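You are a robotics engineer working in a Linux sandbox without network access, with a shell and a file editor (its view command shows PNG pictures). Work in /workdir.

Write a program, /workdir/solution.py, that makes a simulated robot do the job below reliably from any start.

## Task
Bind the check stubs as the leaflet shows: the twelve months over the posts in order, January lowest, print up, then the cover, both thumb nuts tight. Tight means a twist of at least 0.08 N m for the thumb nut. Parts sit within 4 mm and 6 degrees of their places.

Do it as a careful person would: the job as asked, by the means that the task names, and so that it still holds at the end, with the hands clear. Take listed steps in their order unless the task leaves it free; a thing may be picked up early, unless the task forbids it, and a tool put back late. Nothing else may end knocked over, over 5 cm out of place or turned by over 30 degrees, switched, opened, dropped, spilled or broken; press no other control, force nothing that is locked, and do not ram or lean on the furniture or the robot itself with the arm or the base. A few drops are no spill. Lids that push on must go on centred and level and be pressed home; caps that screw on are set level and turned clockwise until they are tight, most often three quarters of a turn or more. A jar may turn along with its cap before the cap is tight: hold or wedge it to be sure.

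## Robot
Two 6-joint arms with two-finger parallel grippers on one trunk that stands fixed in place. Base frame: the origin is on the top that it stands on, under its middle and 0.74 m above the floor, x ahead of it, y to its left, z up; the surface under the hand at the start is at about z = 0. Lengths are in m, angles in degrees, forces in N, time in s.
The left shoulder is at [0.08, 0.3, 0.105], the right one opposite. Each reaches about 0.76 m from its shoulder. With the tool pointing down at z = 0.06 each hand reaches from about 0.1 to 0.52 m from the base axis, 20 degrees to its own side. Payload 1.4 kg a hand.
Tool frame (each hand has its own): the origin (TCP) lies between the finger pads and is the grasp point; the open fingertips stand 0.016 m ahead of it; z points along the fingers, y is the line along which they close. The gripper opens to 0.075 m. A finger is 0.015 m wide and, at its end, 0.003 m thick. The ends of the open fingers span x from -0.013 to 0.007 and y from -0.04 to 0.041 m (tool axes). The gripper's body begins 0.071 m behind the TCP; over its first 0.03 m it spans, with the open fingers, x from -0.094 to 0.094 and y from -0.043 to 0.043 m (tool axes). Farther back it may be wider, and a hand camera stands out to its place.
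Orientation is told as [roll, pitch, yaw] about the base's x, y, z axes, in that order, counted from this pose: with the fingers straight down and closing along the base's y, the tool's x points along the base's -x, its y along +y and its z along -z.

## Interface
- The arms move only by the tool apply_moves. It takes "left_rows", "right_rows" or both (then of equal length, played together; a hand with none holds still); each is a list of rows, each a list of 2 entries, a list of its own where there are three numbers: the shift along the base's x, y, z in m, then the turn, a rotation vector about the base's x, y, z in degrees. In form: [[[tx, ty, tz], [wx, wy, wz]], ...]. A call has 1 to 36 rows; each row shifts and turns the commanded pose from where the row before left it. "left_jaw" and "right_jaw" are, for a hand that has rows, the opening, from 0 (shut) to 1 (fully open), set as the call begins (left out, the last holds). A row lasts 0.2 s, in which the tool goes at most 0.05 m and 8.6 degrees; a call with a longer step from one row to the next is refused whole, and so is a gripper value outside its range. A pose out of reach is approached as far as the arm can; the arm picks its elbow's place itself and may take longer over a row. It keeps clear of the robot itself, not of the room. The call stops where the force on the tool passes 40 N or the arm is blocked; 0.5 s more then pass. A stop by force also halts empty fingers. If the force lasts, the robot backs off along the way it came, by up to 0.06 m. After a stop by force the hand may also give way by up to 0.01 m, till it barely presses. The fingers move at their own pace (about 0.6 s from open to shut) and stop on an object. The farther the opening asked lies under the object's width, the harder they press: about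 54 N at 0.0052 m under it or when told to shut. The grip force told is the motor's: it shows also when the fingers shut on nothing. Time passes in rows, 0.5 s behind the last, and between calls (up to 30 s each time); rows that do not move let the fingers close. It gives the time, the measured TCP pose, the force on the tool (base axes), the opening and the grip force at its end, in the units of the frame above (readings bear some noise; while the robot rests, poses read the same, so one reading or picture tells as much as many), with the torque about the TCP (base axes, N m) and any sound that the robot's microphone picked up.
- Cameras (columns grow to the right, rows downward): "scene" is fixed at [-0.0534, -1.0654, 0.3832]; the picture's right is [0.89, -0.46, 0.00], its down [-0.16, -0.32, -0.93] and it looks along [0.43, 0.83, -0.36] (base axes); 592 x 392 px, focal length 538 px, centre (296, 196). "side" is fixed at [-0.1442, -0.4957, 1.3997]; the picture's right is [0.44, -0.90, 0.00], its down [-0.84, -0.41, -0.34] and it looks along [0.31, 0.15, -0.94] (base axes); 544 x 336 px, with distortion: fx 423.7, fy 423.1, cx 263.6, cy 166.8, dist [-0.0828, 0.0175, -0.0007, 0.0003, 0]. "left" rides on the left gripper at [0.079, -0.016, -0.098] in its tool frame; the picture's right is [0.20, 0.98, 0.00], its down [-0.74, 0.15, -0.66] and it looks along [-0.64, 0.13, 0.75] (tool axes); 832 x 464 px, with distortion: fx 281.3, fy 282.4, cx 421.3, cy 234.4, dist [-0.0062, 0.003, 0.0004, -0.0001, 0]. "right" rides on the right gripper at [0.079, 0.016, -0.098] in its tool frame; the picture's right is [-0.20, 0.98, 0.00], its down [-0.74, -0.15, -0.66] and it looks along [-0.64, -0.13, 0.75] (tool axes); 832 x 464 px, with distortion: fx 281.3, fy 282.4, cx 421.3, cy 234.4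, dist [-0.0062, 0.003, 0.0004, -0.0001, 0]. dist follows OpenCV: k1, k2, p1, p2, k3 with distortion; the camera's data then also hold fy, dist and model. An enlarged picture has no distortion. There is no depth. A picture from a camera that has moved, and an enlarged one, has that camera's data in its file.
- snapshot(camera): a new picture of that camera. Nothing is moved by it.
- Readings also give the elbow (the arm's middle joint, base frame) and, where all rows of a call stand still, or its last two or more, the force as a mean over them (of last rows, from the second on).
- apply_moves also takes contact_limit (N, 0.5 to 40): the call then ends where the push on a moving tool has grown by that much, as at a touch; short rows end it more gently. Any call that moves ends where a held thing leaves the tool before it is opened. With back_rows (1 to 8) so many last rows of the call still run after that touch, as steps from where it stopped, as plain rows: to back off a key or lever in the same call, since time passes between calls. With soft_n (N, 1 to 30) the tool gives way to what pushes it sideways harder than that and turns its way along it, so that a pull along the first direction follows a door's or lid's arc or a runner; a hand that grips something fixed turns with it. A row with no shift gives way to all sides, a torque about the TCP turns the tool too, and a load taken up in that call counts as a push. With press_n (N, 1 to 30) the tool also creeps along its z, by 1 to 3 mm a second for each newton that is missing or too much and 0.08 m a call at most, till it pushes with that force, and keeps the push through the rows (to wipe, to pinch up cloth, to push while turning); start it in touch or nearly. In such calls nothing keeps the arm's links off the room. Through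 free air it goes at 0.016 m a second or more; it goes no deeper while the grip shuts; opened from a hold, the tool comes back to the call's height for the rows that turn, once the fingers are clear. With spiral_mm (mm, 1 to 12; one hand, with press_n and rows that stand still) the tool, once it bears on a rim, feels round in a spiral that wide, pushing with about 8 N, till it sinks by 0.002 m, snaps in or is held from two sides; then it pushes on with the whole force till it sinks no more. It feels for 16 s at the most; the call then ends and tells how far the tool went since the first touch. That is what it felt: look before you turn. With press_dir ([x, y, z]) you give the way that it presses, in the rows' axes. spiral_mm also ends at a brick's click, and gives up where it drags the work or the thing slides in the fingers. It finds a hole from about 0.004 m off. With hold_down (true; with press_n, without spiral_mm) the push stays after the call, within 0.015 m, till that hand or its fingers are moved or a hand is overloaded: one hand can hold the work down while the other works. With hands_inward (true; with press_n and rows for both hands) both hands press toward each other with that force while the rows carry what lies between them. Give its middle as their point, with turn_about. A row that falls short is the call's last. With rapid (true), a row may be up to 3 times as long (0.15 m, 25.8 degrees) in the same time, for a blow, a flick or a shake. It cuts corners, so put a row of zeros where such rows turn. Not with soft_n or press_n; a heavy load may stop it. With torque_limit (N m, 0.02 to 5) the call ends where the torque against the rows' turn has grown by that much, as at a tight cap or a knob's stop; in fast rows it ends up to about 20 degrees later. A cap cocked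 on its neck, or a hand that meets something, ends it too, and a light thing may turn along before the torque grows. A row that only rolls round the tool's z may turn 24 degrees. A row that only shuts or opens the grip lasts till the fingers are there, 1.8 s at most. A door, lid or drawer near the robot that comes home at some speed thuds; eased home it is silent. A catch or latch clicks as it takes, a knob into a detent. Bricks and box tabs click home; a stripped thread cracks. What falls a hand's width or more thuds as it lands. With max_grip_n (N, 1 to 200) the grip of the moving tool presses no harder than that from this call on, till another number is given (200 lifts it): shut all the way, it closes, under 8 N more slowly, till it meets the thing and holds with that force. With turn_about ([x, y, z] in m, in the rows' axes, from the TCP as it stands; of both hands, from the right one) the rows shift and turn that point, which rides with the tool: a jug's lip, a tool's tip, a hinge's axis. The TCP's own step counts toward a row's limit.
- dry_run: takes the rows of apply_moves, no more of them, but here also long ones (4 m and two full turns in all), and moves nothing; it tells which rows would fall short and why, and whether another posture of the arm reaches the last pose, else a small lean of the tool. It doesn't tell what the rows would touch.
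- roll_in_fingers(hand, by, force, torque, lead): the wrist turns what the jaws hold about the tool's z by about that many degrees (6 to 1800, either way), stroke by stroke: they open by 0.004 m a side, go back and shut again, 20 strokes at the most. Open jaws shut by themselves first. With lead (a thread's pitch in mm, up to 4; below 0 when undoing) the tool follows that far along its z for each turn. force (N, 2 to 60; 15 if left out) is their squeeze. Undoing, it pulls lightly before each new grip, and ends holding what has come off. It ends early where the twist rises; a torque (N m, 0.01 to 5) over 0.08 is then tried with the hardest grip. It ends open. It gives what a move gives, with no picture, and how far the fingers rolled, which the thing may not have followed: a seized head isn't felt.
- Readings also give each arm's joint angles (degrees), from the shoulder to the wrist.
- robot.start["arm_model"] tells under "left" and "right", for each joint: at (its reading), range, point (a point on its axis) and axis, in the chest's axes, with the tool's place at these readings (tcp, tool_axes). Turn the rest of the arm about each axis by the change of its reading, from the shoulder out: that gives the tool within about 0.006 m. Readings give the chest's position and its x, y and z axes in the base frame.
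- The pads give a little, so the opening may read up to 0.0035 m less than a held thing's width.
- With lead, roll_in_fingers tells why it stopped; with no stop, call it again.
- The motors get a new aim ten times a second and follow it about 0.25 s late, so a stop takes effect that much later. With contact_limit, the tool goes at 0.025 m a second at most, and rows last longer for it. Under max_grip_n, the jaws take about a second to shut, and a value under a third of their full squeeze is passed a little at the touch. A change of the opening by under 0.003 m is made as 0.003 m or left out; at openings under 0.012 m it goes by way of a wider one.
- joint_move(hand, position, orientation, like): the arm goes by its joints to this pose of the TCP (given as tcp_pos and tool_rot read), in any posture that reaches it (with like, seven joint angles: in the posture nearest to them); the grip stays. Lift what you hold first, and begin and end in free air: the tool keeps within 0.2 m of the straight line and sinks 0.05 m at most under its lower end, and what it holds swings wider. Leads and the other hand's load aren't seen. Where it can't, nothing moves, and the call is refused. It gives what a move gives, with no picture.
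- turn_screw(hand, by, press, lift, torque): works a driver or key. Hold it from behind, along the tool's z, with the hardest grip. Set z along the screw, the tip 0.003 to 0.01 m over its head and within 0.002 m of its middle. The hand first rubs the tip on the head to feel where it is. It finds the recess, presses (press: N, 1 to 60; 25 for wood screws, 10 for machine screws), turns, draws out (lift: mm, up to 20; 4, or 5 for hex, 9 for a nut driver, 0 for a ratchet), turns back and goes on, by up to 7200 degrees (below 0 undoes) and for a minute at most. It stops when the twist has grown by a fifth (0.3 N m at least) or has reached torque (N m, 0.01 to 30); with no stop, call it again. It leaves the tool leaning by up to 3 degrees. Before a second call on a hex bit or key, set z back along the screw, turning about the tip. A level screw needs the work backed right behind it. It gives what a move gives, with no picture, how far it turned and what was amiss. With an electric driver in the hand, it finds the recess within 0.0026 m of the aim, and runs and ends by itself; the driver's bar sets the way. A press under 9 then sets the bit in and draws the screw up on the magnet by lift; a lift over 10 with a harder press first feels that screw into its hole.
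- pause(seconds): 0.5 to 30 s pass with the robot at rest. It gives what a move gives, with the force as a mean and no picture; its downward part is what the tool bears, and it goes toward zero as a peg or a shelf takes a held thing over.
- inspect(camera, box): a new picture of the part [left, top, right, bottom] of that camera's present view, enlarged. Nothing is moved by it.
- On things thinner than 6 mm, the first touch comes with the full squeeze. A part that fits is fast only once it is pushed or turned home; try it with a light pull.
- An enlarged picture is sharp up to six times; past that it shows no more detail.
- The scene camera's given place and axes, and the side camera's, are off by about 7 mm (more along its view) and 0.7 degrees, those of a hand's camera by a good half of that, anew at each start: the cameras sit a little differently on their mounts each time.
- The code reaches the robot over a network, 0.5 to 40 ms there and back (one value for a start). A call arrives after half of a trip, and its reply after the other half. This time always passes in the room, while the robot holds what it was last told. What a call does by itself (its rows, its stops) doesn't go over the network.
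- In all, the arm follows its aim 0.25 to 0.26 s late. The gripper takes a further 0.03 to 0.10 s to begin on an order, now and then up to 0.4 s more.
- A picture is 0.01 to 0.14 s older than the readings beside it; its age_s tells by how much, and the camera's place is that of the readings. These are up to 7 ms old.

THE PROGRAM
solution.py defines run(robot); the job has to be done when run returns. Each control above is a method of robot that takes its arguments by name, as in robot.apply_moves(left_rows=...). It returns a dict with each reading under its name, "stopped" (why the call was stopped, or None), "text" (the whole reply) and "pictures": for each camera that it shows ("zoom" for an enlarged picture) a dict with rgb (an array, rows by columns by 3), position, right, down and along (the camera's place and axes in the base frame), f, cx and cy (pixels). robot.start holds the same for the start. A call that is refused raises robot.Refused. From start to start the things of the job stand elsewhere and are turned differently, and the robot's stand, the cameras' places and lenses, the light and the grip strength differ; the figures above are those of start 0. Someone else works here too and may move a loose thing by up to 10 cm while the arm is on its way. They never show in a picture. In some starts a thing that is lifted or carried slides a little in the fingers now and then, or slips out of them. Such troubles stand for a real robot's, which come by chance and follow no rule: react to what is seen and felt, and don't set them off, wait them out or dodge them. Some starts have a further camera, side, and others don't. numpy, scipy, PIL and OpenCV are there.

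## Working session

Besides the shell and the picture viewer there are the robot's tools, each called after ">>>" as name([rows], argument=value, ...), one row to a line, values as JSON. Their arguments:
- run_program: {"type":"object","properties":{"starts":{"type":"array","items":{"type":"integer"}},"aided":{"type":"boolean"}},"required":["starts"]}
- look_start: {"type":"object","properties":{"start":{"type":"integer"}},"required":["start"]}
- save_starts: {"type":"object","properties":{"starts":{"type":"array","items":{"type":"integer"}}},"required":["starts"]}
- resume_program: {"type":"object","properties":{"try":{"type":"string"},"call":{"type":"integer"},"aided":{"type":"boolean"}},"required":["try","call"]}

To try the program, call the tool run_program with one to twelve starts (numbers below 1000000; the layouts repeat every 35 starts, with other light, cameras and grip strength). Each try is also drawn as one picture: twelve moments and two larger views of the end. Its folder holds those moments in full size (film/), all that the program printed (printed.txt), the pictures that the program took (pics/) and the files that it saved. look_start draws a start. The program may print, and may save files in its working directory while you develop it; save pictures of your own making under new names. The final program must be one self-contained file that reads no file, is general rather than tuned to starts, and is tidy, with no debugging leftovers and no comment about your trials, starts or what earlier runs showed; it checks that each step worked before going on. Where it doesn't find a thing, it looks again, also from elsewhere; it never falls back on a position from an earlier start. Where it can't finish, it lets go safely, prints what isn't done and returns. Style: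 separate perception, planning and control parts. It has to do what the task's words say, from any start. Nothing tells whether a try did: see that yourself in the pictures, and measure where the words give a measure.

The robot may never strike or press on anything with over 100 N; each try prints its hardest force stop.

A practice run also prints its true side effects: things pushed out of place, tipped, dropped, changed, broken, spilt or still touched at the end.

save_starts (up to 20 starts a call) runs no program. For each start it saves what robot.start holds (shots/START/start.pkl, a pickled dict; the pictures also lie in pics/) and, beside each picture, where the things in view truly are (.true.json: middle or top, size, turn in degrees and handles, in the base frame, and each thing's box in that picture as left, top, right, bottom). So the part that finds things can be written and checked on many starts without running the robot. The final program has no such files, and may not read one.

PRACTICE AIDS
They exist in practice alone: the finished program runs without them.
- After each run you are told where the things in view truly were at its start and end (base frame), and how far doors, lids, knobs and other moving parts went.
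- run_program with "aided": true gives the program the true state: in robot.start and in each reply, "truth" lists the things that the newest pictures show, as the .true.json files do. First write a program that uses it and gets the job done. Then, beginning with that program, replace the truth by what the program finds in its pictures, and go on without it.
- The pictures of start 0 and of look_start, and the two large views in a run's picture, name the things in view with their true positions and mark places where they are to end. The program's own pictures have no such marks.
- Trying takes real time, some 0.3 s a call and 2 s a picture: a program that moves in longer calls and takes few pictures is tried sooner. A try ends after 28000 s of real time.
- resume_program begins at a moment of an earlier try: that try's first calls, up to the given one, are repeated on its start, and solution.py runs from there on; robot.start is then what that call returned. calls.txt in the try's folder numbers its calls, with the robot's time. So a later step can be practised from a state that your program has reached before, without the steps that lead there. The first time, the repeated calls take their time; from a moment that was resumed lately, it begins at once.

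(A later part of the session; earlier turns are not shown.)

View /workdir/dev/m.png

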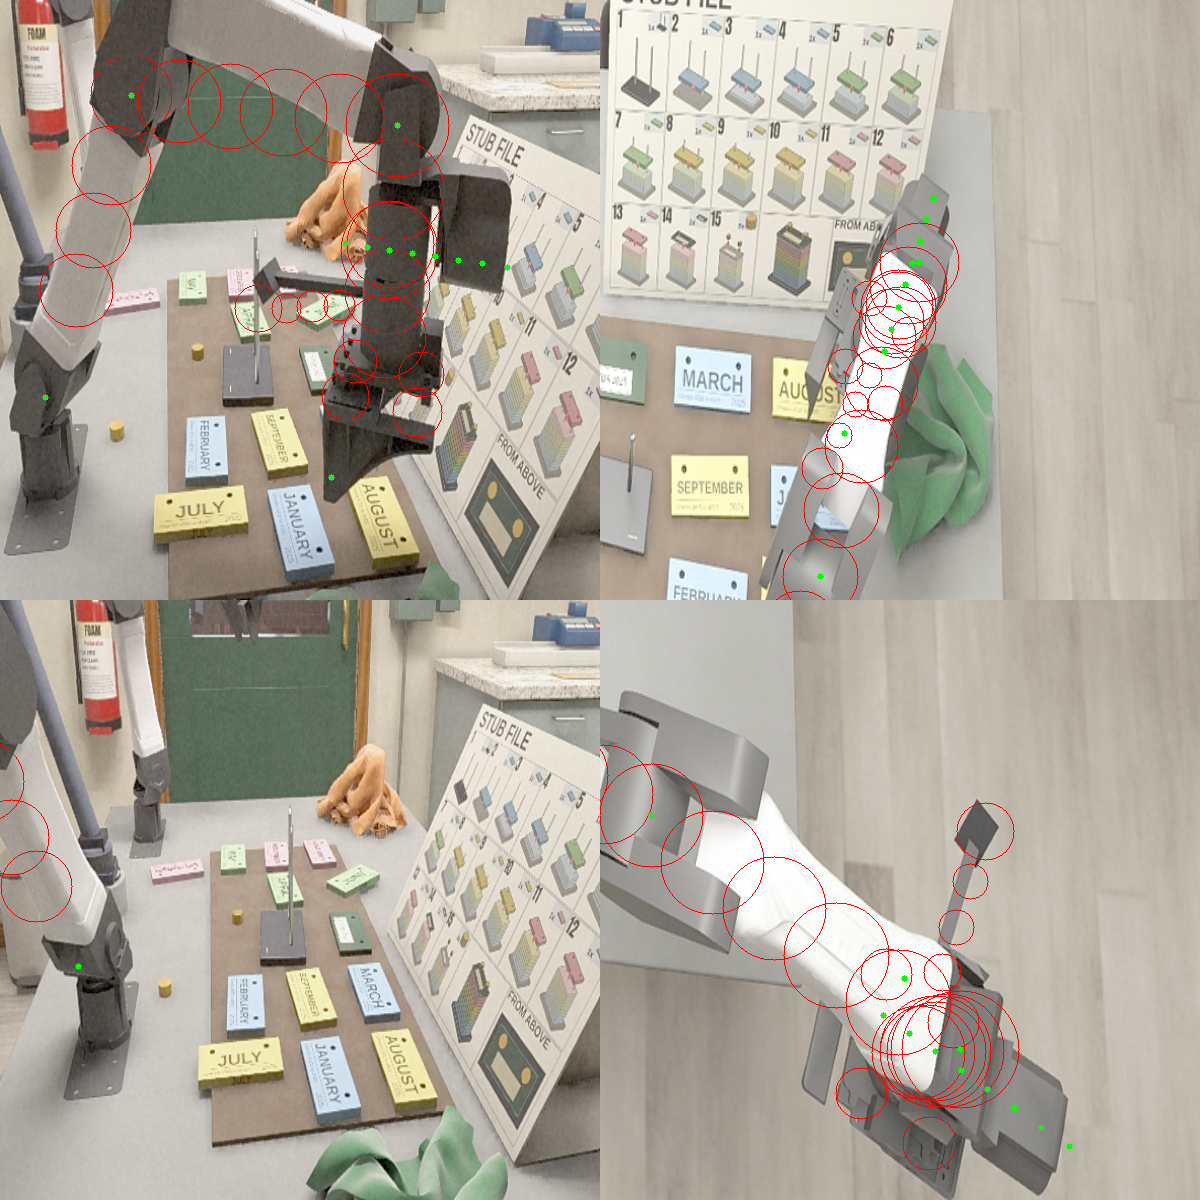

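```bash
cd /workdir; wc -l src/*.py; cat src/20_kinematics.py src/50_space.py
```

```text
    15 src/00_head.py
    46 src/05_parts.py
    95 src/10_geometry.py
    90 src/20_kinematics.py
    68 src/22_model.py
    87 src/30_view.py
   177 src/32_edges.py
    73 src/33_plan_view.py
    64 src/34_leaves.py
    35 src/35_file.py
   120 src/35_nuts.py
    54 src/36_print.py
    48 src/37_table.py
    55 src/38_fingers.py
   118 src/40_belief.py
   292 src/42_scene.py
   164 src/50_space.py
    68 src/52_obstacles.py
    50 src/54_viewpoints.py
   180 src/56_plans.py
    68 src/57_leaf_plans.py
    59 src/58_nut_plans.py
   110 src/60_arm.py
   219 src/62_worker.py
    37 src/63_courier.py
   106 src/64_binder.py
   188 src/66_fastener.py
    88 src/80_job.py
  2774 total
# ---------------------------------------------------------------- the arms' kinematics

HANDS = ("left", "right")
TOOL_DOWN = np.diag([-1.0, 1.0, -1.0])
JOINTS = [0, 1, 3, 4, 5, 6]


def turns(axis, angle):
    """Rotation matrices about the x, y or z axis (0, 1, 2) for an array of angles."""
    angle = np.asarray(angle, float)
    matrix = np.zeros(angle.shape + (3, 3))
    first, second = (axis + 1) % 3, (axis + 2) % 3
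    matrix[..., axis, axis] = 1
    matrix[..., first, first] = matrix[..., second, second] = np.cos(angle)
    matrix[..., second, first] = np.sin(angle)
    matrix[..., first, second] = -np.sin(angle)
    return matrix


def posture(hand, degrees):
    """A posture of the right arm, mirrored for the left one."""
    return np.radians(degrees) * ([1] * 6 if hand == "right" else [-1, 1, 1, 1, -1, -1])


def read_pose(reply, hand):
    turn = Rotation.from_euler("xyz", reply[hand + "_tool_rot"], degrees=True).as_matrix()
    return pose(reply[hand + "_tcp_pos"], turn @ TOOL_DOWN)


class Linkage:
    """Closed-form kinematics of an arm: a turret, three pitch joints, a side joint and a roll joint.

    Both arms use the same signs; the side joint counts from its middle. All works on arrays of poses.
    """

    def __init__(self, start, hand):
        model = start["arm_model"][hand]
        at = np.radians(model["at"])[JOINTS]
        points = np.array(model["point"])[JOINTS] + start["chest position"]
        axes, tool = np.array(model["axis"])[JOINTS], np.array(model["tool_axes"]).T
        self.limits = np.radians(model["range"])[JOINTS]
        self.limits[0] = np.sort(self.limits[0] * np.sign(axes[0, 2]))
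        self.limits[4] -= math.pi / 2
        self.foot = np.r_[points[0, :2], 0.0]
        self.shoulder = np.array([norm(points[1, :2] - points[0, :2]), 0.0, points[1, 2]])
        wrist = points[4] + axes[4] * (axes[4] @ (points[5] - points[4]))
        forearm = points[3] - points[2]
        self.lengths = np.array([norm(points[2] - points[1]), norm(forearm), norm(wrist - points[3])])
        self.crank = math.atan2(norm(forearm[:2]), forearm[2]) - at[1] - at[2]
        self.hand = tool.T @ (np.add(model["tcp"], start["chest position"]) - wrist)

    def skeleton(self, q):
        """Shoulder, elbow, forearm's end and wrist, and the tool's pose."""
        q = np.asarray(q, float)
        turret = turns(2, q[..., 0])
        slopes = np.cumsum(q[..., 1:4], -1) + [0.0, self.crank, 0.0]
        links = np.stack([np.sin(slopes), 0 * slopes, np.cos(slopes)], -1) * self.lengths[:, None]
        chain = self.shoulder + np.concatenate([0 * links[..., :1, :], np.cumsum(links, -2)], -2)
        chain = self.foot + chain @ np.swapaxes(turret, -1, -2)
        tool = np.zeros(q.shape[:-1] + (4, 4))
        tool[..., :3, :3] = (turret @ turns(1, slopes[..., 2] - math.pi) @ turns(0, -q[..., 4])
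                             @ turns(2, -q[..., 5]) @ TOOL_DOWN)
        tool[..., :3, 3] = chain[..., 3, :] + tool[..., :3, :3] @ self.hand
        tool[..., 3, 3] = 1
        return chain, tool

    def forward(self, q):
        return self.skeleton(q)[1]

    def joints(self, tool):
        """Joint angles for a pose of the tool; not a number where the arm is too short."""
        wrist = tool[..., :3, 3] - tool[..., :3, :3] @ self.hand - self.foot
        turret = np.arctan2(wrist[..., 1], wrist[..., 0])
        rest = turns(2, -turret) @ tool[..., :3, :3] @ TOOL_DOWN
        pitch = np.arctan2(rest[..., 0, 2], rest[..., 2, 2]) + math.pi
        side = np.arcsin(np.clip(rest[..., 1, 2], -1, 1))
        roll = -np.arctan2(rest[..., 1, 0], rest[..., 1, 1])
        out = np.hypot(wrist[..., 0], wrist[..., 1]) - self.shoulder[0] - self.lengths[2] * np.sin(pitch)
        up = wrist[..., 2] - self.shoulder[2] - self.lengths[2] * np.cos(pitch)
        upper, fore = self.lengths[:2]
        cosine = (out ** 2 + up ** 2 - upper ** 2 - fore ** 2) / (2 * upper * fore)
        bend = np.arccos(np.where(np.abs(cosine) < 1, cosine, np.nan))
        shoulder = np.arctan2(out, up) - np.arctan2(fore * np.sin(bend), upper + fore * np.cos(bend))
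        elbow = bend - self.crank
        return np.stack([turret, shoulder, elbow, pitch - shoulder - elbow, side, roll], -1)

    def margin(self, q):
        """The least angle that is left to a joint's end (or to a stretched elbow)."""
        room = np.minimum(q - self.limits[:, 0], self.limits[:, 1] - q).min(-1)
        return np.nan_to_num(np.minimum(room, q[..., 2] + self.crank - 12 * DEG), nan=-math.pi)
# ================================================================ planning

# Spheres (x, y, z, radius) that cover the hand, in the tool's frame; a finger's y counts from its gripping face.
FINGER_SPHERES = np.array([(x, out, z, radius) for z, out, radius, row in (
    (14.8, 1.4, 1.5, (-4.5, 0, 4.3)), (10, 1.9, 2.0, (-9, -3, 3.8)), (4, 2.4, 2.6, (-14, -6, 3.2)),
    (-4, 3.2, 3.5, (-20, -10, 2.5)), (-14, 4.4, 4.8, (-28, -13, 1.5)), (-26, 7, 8, (-38, -20, -2)),
    (-42, 11, 13, (-52, -28, -6)), (-60, 14, 16, (-80, -48, -10))) for x in row]) * MM
BODY_SPHERES = np.array([(x, y, -77, 23) for x in (-14, -36, -58, -80) for y in (-28, -9, 9, 28)]
                        + [(-44, 0, z, 40) for z in (-110, -140, -170)]) * MM
CAMERA_SPHERES = np.array([(86, 17, -106, 25), (55, 12, -112, 16), (27, 7, -119, 16), (0, 3, -124, 16)]) * MM
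LEAF_SPHERES = np.array([(x, y, -5, 8) for x in np.linspace(-48, 48, 9) for y in np.linspace(-21, 21, 4)]) * MM
NUT_SPHERES = np.array([(0, 0, -6.5, 10.5)]) * MM
# Spheres along the links: how far along the chain from the shoulder, and the radius.
LINK_SPHERES = np.array([(along, 40 * MM) for along in np.arange(0.4, 1.9, 0.2)]
                        + [(along, 45 * MM) for along in (2.0, 2.5, 3.0)])
UPPER_ARM_RADIUS = 45 * MM


def spheres_of(name):
    return NUT_SPHERES if name in NUTS else LEAF_SPHERES


def carry_spheres(frame, spheres):
    return np.column_stack([carry(frame, spheres[:, :3]), spheres[:, 3]])


def centres_at(frames, spheres):
    return spheres[:, :3] @ np.swapaxes(frames[:, :3, :3], 1, 2) + frames[:, None, :3, 3]


def hand_spheres(hand, opening):
    finger = FINGER_SPHERES + [0, opening / 2, 0, 0]
    return np.vstack([finger, finger * [1, -1, 1, 1], BODY_SPHERES,
                      CAMERA_SPHERES * [1, 1 if hand == "right" else -1, 1, 1]])


def segment_distance(points, start, end):
    run = end - start
    share = np.clip(((points - start) * run).sum(-1) / (run * run).sum(-1), 0, 1)
    return np.linalg.norm(points - start - share[..., None] * run, axis=-1)


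@dataclass
class Box:
    """An obstacle: a box in a frame, grown by a rounding."""
    frame: np.ndarray
    low: tuple
    high: tuple
    rounding: float = 0.0

    def distance(self, points):
        local = carry(inverse(self.frame), points)
        beyond = np.maximum(self.low - local, local - self.high)
        return np.linalg.norm(np.maximum(beyond, 0), axis=-1) + np.minimum(beyond.max(-1), 0) - self.rounding

    def bounds(self):
        corners = carry(self.frame, box_corners(self.low, self.high))
        return corners.min(0) - self.rounding, corners.max(0) + self.rounding


def clearance(boxes, centres, radii, enough=50 * MM):
    """For each set of spheres, the least gap to the boxes, counted up to `enough`."""
    gaps = np.full(len(centres), enough)
    lows, highs = centres.min(0) - radii[:, None] - enough, centres.max(0) + radii[:, None] + enough
    for box in boxes:
        near = ((lows < box.bounds[1]) & (highs > box.bounds[0])).all(-1)
        if near.any():
            gaps = np.minimum(gaps, (box.distance(centres[:, near]) - radii[near]).min(-1))
    return gaps


class Router:
    """Finds ways for one arm, with what it carries, between obstacles."""
    JOINT_MARGIN = 2 * DEG
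    TRAVEL_GAP, LEEWAY = 22 * MM, 14 * MM
    WEIGHTS = np.array([1.0, 1.0, 0.8, 0.5, 0.45, 0.35])

    def __init__(self, model, boxes, keep_out, hand, load):
        self.model, self.boxes, self.keep_out = model, boxes, keep_out
        self.hand, self.carried = hand, np.vstack([hand, load])

    def room(self, postures):
        """For each posture, the least gap to the obstacles."""
        chain, tool = self.model.skeleton(postures)
        links = np.maximum(0, 1 - np.abs(LINK_SPHERES[:, :1] - np.arange(4))) @ chain
        centres = np.concatenate([links, centres_at(tool, self.carried)], 1)
        return clearance(self.boxes, centres, np.r_[LINK_SPHERES[:, 1], self.carried[:, 3]], 1.2 * self.TRAVEL_GAP)

    def own_room(self, postures):
        """For each posture, the gap to where the robot, going by its readings, may refuse to put its hand."""
        chain, tool = self.model.linkage.skeleton(postures)
        centres = centres_at(tool, self.carried)
        upper_arm = segment_distance(centres, chain[:, :1], chain[:, 1:2]) - self.carried[:, 3] - UPPER_ARM_RADIUS
        body = clearance(self.keep_out, centres[:, :len(self.hand)], self.hand[:, 3], self.TRAVEL_GAP)
        return np.minimum(upper_arm.min(1), body)

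    def gaps(self, postures):
        return np.minimum(self.room(postures), 2 * self.own_room(postures))

    def strain(self, tools, gap=0.7 * MM):
        """For an array of tool poses: 0 if at ease, more near a joint's end or the body, endless if out of reach or in touch."""
        postures = self.model.joints(tools)
        margins = self.model.linkage.margin(postures)
        strain = np.where(margins > self.JOINT_MARGIN, np.maximum(0, 2 - margins / (4 * DEG)), np.inf)
        reached = np.isfinite(strain)
        if reached.any():
            own = self.own_room(postures[reached])
            possible = (self.room(postures[reached]) > gap) & (own > -self.LEEWAY)
            strain[reached] += np.where(possible, np.maximum(0, 1 - own / (4 * MM)), np.inf)
        return strain

    def length(self, step):
        return np.linalg.norm(step * self.WEIGHTS, axis=-1)

    def route(self, start, goal):
        """Postures that lead from start to goal, or None. The gap may narrow towards the ends to theirs."""
        ends = np.array([start, goal])
        end_gaps = self.gaps(ends) - 2 * MM

        def free(a, b):
            postures = np.linspace(a, b, 2 + int(self.length(b - a) / (1.2 * DEG)))
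            away = self.length(postures[:, None] - ends)
            needed = np.minimum((end_gaps + np.maximum(away - 2 * DEG, 0) * 1.0 * MM / DEG).min(1), self.TRAVEL_GAP)
            return all((self.gaps(postures[part]) >= needed[part]).all() for part in (np.s_[::6], np.s_[:]))

        if free(start, goal):
            return [goal]
        random = np.random.default_rng(1)
        path = self.search(start, goal, free, random)
        return None if path is None else self.shorten(path, free, random)[1:]

    def search(self, start, goal, free, random):
        """Grows a tree from either end until the two meet."""
        low, high = self.model.linkage.limits.T + [[self.JOINT_MARGIN + 1 * DEG], [-self.JOINT_MARGIN - 1 * DEG]]
        trees = [[[start]], [[goal]]]
        for attempt in range(600):
            own, other = trees[attempt % 2], trees[1 - attempt % 2]
            spread = min(8 + 0.4 * attempt, 40) * DEG / np.sqrt(self.WEIGHTS)
            aim = np.clip(start + random.random() * (goal - start) + random.normal(size=6) * spread, low, high)
            branch = min(own, key=lambda branch: self.length(branch[-1] - aim))
            aim = branch[-1] + (aim - branch[-1]) * min(1, 25 * DEG / self.length(aim - branch[-1]))
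            if self.model.linkage.margin(aim) < self.JOINT_MARGIN or not free(branch[-1], aim):
                continue
            own.append(branch + [aim])
            facing = min(other, key=lambda branch: self.length(branch[-1] - aim))
            if free(aim, facing[-1]):
                path = own[-1] + facing[::-1]
                return path if attempt % 2 == 0 else path[::-1]
        return None

    def shorten(self, path, free, random):
        for _ in range(25):
            if len(path) < 3:
                break
            first, second = np.sort(random.choice(len(path) - 1, 2, replace=False))
            a, b = (path[k] + random.random() * (path[k + 1] - path[k]) for k in (first, second))
            if free(a, b):
                path = path[:first + 1] + [a, b] + path[second + 1:]
        kept = [path[0]]
        for here, ahead in zip(path[1:], path[2:]):
            if not free(kept[-1], ahead):
                kept.append(here)
        return kept + [path[-1]]
```

```bash
cd /workdir; cat src/60_arm.py src/62_worker.py
```

```text
# ================================================================ control

ROW_SHIFT, ROW_TURN, ROWS_PER_CALL = 40 * MM, 7.5 * DEG, 36
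STILL = [[0.0, 0.0, 0.0], [0.0, 0.0, 0.0]]


class Setback(Exception):
    """A step has not worked out."""


def pressing(force):
    """The options that keep a tool bearing down through a move."""
    return {"press_n": force, "press_dir": [0.0, 0.0, -1.0]} if force else {}


def rows_between(poses):
    shifts = np.diff(poses[:, :3, 3], axis=0)
    spins = rotation_vector(poses[1:, :3, :3] @ np.swapaxes(poses[:-1, :3, :3], 1, 2))
    return np.stack([shifts, spins / DEG], 1)


class Arm:
    """Moves one arm. Paths are arrays of joint readings; poses are true poses, as far as they are known."""

    def __init__(self, robot, hand, belief):
        self.robot, self.hand, self.belief = robot, hand, belief
        self.model = belief.models[hand]
        self.note(robot.start)

    def note(self, reply, passed=()):
        self.q = self.model.linkage.joints(read_pose(reply, self.hand))
        self.reply, self.opening = reply, reply[self.hand + "_width"]
        self.belief.moved(self.hand, [*passed, self.q])

    @property
    def tool(self):
        return self.model.forward(self.q)

    @property
    def camera(self):
        return self.tool @ self.model.mount

    def send(self, rows, **options):
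        try:
            return self.robot.apply_moves(**{self.hand + "_rows": rows}, **options)
        except self.robot.Refused as refusal:
            raise Setback(f"a move was refused: {refusal}") from refusal

    def paced(self, path, pace):
        """The path cut into rows, with a gentle beginning and end."""
        fine = np.vstack([np.linspace(a, b, 12, endpoint=False) for a, b in zip(path, path[1:])] + [path[-1]])
        sizes = np.linalg.norm(rows_between(self.model.linkage.forward(fine)), axis=2) / [ROW_SHIFT, ROW_TURN / DEG]
        marks = np.r_[0, np.cumsum(np.maximum(sizes.max(1), np.abs(np.diff(fine, axis=0)).max(1) / (10 * DEG)))]
        for count in itertools.count(1):
            speeds = np.minimum(1, 0.4 * np.minimum(np.arange(count), np.arange(count)[::-1]) + 0.3)
            if pace * speeds.sum() >= marks[-1]:
                break
        wanted = np.r_[0, np.cumsum(speeds)] / speeds.sum() * marks[-1]
        return np.column_stack([np.interp(wanted, marks, joint) for joint in fine.T])

    def follow(self, path, pace=1.0, **limits):
        """Goes from where the arm is through the postures of the path; tells whether nothing stopped it."""
        if np.isnan(path).any():
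            return False
        path = self.paced(np.array([self.q, *path]), pace)
        rows = rows_between(self.model.linkage.forward(path)).tolist()
        for first in range(0, len(rows), ROWS_PER_CALL):
            reply = self.send(rows[first:first + ROWS_PER_CALL], **limits)
            cut_short = reply["stopped"] or "out of reach" in reply["text"]
            self.note(reply, () if cut_short else path[first + 1:first + ROWS_PER_CALL][:-3])
            if cut_short:
                return False
        return True

    def line(self, goal, pace=0.5, **limits):
        """Takes the tool straight to a pose."""
        return self.follow(self.model.joints(between(self.tool, goal))[1:], pace, **limits)

    def rise(self, height):
        """Lifts the tool to a height. That may take several goes, as pressing leaves the arm's aim far below it."""
        goal = raised(height - self.tool[2, 3]) @ self.tool
        for _ in range(4):
            if self.tool[2, 3] < height - 2 * MM:
                self.line(goal)

    def swing(self, axis, angle, **limits):
        """Turns the tool clockwise about the z axis of a frame."""
        turned = np.array([flat_pose(0, 0, 0, -share * angle) for share in np.linspace(0, 1, 25)[1:]])
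        return self.follow(self.model.joints(axis @ turned @ inverse(axis) @ self.tool), **limits)

    def press(self, force):
        """Lets the tool sink until it bears down with that force."""
        self.note(self.send([STILL] * 10, **pressing(force)))

    def miss(self, goal):
        """How far the tool is from a pose; a turn counts by what it does at a leaf's holes."""
        step = difference(self.tool, goal)
        return norm(step[:3]) + norm(step[3:]) * 35 * MM

    def settle(self, goal, tolerance=0.8 * MM, attempts=5):
        """Corrects for friction and sag until the tool is at the pose."""
        for _ in range(attempts):
            if self.miss(goal) < tolerance:
                return True
            self.line(goal)
        return self.miss(goal) < tolerance

    def set_jaws(self, opening, force=200):
        jaw = {self.hand + "_jaw": float(np.clip(opening / FULL_OPENING, 0, 1))}
        self.note(self.send([STILL], max_grip_n=force, **jaw))
class Worker:
    """The skills that all steps share: looking, searching, travelling, taking up and setting down.

    One arm works at a time, while the other is parked.
    """
    LIFTED = (0, 15, 55, 80, 0, 0)
    CONTACT = 14.0
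    LEAF_SQUEEZE, NUT_SQUEEZE = 20.0, 45.0
    SLIDING_PRESS = 4.0
    CLOSE_UP = 50 * MM

    def __init__(self, robot):
        self.robot = robot
        self.belief = Belief({hand: ArmModel(robot.start, hand) for hand in HANDS})
        self.scene = Scene(self.belief)
        self.arms = {hand: Arm(robot, hand, self.belief) for hand in HANDS}
        self.viewpoints = {hand: Viewpoints(self.arms[hand].model, robot.start["pictures"][hand]) for hand in HANDS}
        self.arm = self.arms[HANDS[0]]

    # ---- travelling

    def router(self, hand=None):
        arm = self.arms[hand] if hand else self.arm
        return router_for(self.scene, arm.hand, arm.opening)

    def use(self, hand):
        if hand != self.arm.hand:
            self.park()
            self.arm = self.arms[hand]
        return self.arm

    def park(self):
        self.travel(posture(self.arm.hand, PARKED))

    def travel(self, goal):
        """Takes the working arm to a posture, round all that is in the way."""
        route = self.router().route(self.arm.q, goal) if self.arm.model.linkage.margin(goal) > 0 else None
        if route is None:
            raise Setback("no way found for the arm")
        arrived = self.arm.follow(route)
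        self.check_hold()
        if not arrived:
            raise Setback("the arm was stopped on its way")

    def ease_to(self, tool):
        """Goes straight towards a pose until the tool meets something; tells whether it got there."""
        arrived = self.arm.line(tool, contact_limit=self.CONTACT)
        self.check_hold()
        return arrived

    def lower_to(self, tool):
        if not self.ease_to(tool):
            raise Setback("the hand was stopped on its way down")

    # ---- looking

    def picture(self, point=None, width=0.0):
        """A picture of the working hand's camera; with a point, enlarged to show that width around it."""
        arm, lens = self.arm, self.viewpoints[self.arm.hand].lens
        if point is None:
            picture = self.robot.snapshot(camera=arm.hand)["pictures"][arm.hand]
        else:
            local, size = carry(inverse(arm.camera), point), np.array([lens.width, lens.height])
            half = size / 2 * np.clip(width / local[2] * lens.focal[1] / lens.height, 1 / 6, 1)
            middle = np.clip(lens.project(local), half, size - half)
            box = np.round(np.r_[middle - half, middle + half]).astype(int).tolist()
            picture = self.robot.inspect(camera=arm.hand, box=box)["pictures"]["zoom"]
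        view = View(picture)
        hide_gripper(view, inverse(arm.model.mount), arm.opening)
        return Look(arm.hand, arm.q, view)

    def close_up(self, frame):
        return self.picture(nut_middle(frame), self.CLOSE_UP)

    def look(self, discover=False, strict=True):
        """Takes a picture and takes in all that it shows; gives it with the names of the things seen."""
        look, held = self.picture(), self.scene.held
        if held:
            if not self.scene.track_held(self.close_up(self.held_pose()) if held.name in NUTS else look) and strict:
                raise Setback(f"cannot see how {held.name} lies in the fingers")
            look.view.hide(corners_of(held.name, held.frame))
        seen = self.scene.observe(look, self.scene.discover(look) if discover else ())
        trace("saw", *sorted(name[:3] for name in seen))
        return look, seen

    def free_hands(self):
        """The hands that may go looking, the working one first: it alone while it holds something."""
        return [self.arm.hand] + [hand for hand in HANDS if hand != self.arm.hand and not self.scene.held]

    def visit(self, hand, goal):
        """Goes to a viewpoint; tells whether there was a way."""
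        self.use(hand)
        if self.router().route(self.arm.q, goal) is None:
            return False
        self.travel(goal)
        return True

    def sweep(self, count):
        """Goes with either hand in turn through postures that show the table, and pauses at each."""
        for hand in self.free_hands():
            for goal in list(self.viewpoints[hand].sweep(self.router(hand), count)):
                if self.visit(hand, goal):
                    yield

    def look_around(self, point, radius, count):
        """Goes to so many different postures that show a point from nearby, and pauses at each."""
        tried = []
        for _ in range(count):
            options = {hand: self.viewpoints[hand].close_to(self.router(hand), point, radius, tried) for hand in self.free_hands()}
            hand = max(options, key=lambda hand: options[hand][1] * (1.5 if hand == self.arm.hand else 1))
            model, goal = self.arms[hand].model, options[hand][0]
            tried.append((model.forward(goal) @ model.mount)[:3, 3])
            if self.visit(hand, goal):
                yield

    def look_back(self, name, count):
        """Goes to postures that show the surroundings of the place where a thing was last seen."""
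        if name in self.scene.last_seen:
            yield from self.look_around(np.r_[self.scene.last_seen[name][:2, 3], MAT_TOP + 10 * MM], 0.1, count)

    def survey(self):
        for hand, arm in self.arms.items():
            arm.follow([posture(hand, self.LIFTED), posture(hand, PARKED)])
        for count in (5, 7, 9):
            with contextlib.suppress(Setback):
                looks = [self.picture() for _ in self.sweep(count)]
                if self.scene.take_stock(looks) and FILE in self.scene.things:
                    return looks
        raise Setback("the file was not found")

    def search_file(self):
        looks = []
        for _ in itertools.chain(self.look_back(FILE, 4), self.sweep(5)):
            looks.append(self.look(strict=False)[0])
            if len(looks) > 1 and self.scene.find_file(looks[-6:]):
                return
        raise Setback("the file was not found")

    # ---- handling

    def tool_for(self, frame):
        """The tool's pose that brings the held part to a pose."""
        return frame @ inverse(self.arm.model.mount @ self.scene.held.frame)

    def held_pose(self):
        return self.arm.camera @ self.scene.held.frame

    def check_hold(self):
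        held = self.scene.held
        if held and abs(self.arm.opening - size_of(held.name)[1] + 1 * MM) > 5 * MM:
            self.scene.lose(held.name, self.held_pose())
            self.scene.held = None
            raise Setback(f"{held.name} is not in the fingers")

    def tool_over(self, name, grip, height):
        return raised(height) @ self.scene.things[name] @ grip.tool

    def approach(self, name, grip):
        self.use(grip.hand).set_jaws(grip.opening)
        self.travel(self.arm.model.joints(self.tool_over(name, grip, APPROACH)))

    def pick(self, name, grip, confirm):
        """Takes up a part that has been approached. `confirm` looks at it and raises a setback if it has moved."""
        arm, above = self.arm, functools.partial(self.tool_over, name, grip)
        start = arm.tool
        try:
            self.lower_to(above(size_of(name)[2] + 4 * MM))
            confirm(name)
            arm.settle(above(size_of(name)[2] + 3 * MM), 1.2 * MM, 2)
            self.lower_to(above(0))
            if not arm.settle(above(0), 1.0 * MM, 4) and not arm.settle(above(0), 3 * MM, 2):
                raise Setback(f"the fingers did not get down beside {name}")
            self.close_on(name)
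        finally:
            arm.line(raised(start[2, 3] - arm.tool[2, 3]) @ arm.tool)
        self.check_hold()

    def slide(self, name, grip, spot):
        """Bears on a leaf that has been approached with the fingertips, and slides it to a spot."""
        arm, shift = self.arm, pose(spot[:3, 3] - self.scene.things[name][:3, 3])
        start = arm.tool
        try:
            self.lower_to(self.tool_over(name, grip, 4 * MM))
            arm.press(self.SLIDING_PRESS)
            touch = arm.tool
            arm.line(shift @ touch, 0.2, **pressing(self.SLIDING_PRESS))
            self.belief.place(name, arm.tool @ inverse(touch) @ self.scene.things[name], Scene.SET_DOWN)
        finally:
            arm.rise(start[2, 3])
        self.look(discover=True)

    def close_on(self, name):
        opening = self.arm.opening
        self.arm.set_jaws(0, self.NUT_SQUEEZE if name in NUTS else self.LEAF_SQUEEZE)
        self.scene.held = Held(name, inverse(self.arm.camera) @ self.scene.things[name])
        try:
            self.check_hold()
        except Setback:
            self.arm.set_jaws(opening)
            raise
        self.belief.forget(name)

    def let_go(self, room):
        """Opens the fingers by that much on either side; gives the part's name and where it was let go."""
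        name, frame = self.scene.held.name, self.held_pose()
        self.scene.held = None
        self.arm.set_jaws(size_of(name)[1] + 2 * room)
        return name, frame

    def set_down(self, tool, rest):
        """Lets the held part go with the tool at a pose, or higher if the part has slid; it is to lie at `rest`."""
        self.travel(self.arm.model.joints(raised(APPROACH) @ tool))
        self.look(strict=False)
        name, frame = self.scene.held.name, tool @ self.arm.model.mount @ self.scene.held.frame
        self.ease_to(raised(max(lowest_of(name, rest) - lowest_of(name, frame), 0) + 0.5 * MM) @ tool)
        frame = self.let_go(4 * MM)[1]
        shift = (frame - rest) @ np.r_[0, 0, -size_of(name)[2] / 2, 1]
        self.belief.place(name, pose(shift[:3] * [1, 1, 0]) @ rest, Scene.SET_DOWN)
        self.arm.line(raised(APPROACH) @ self.arm.tool)
```

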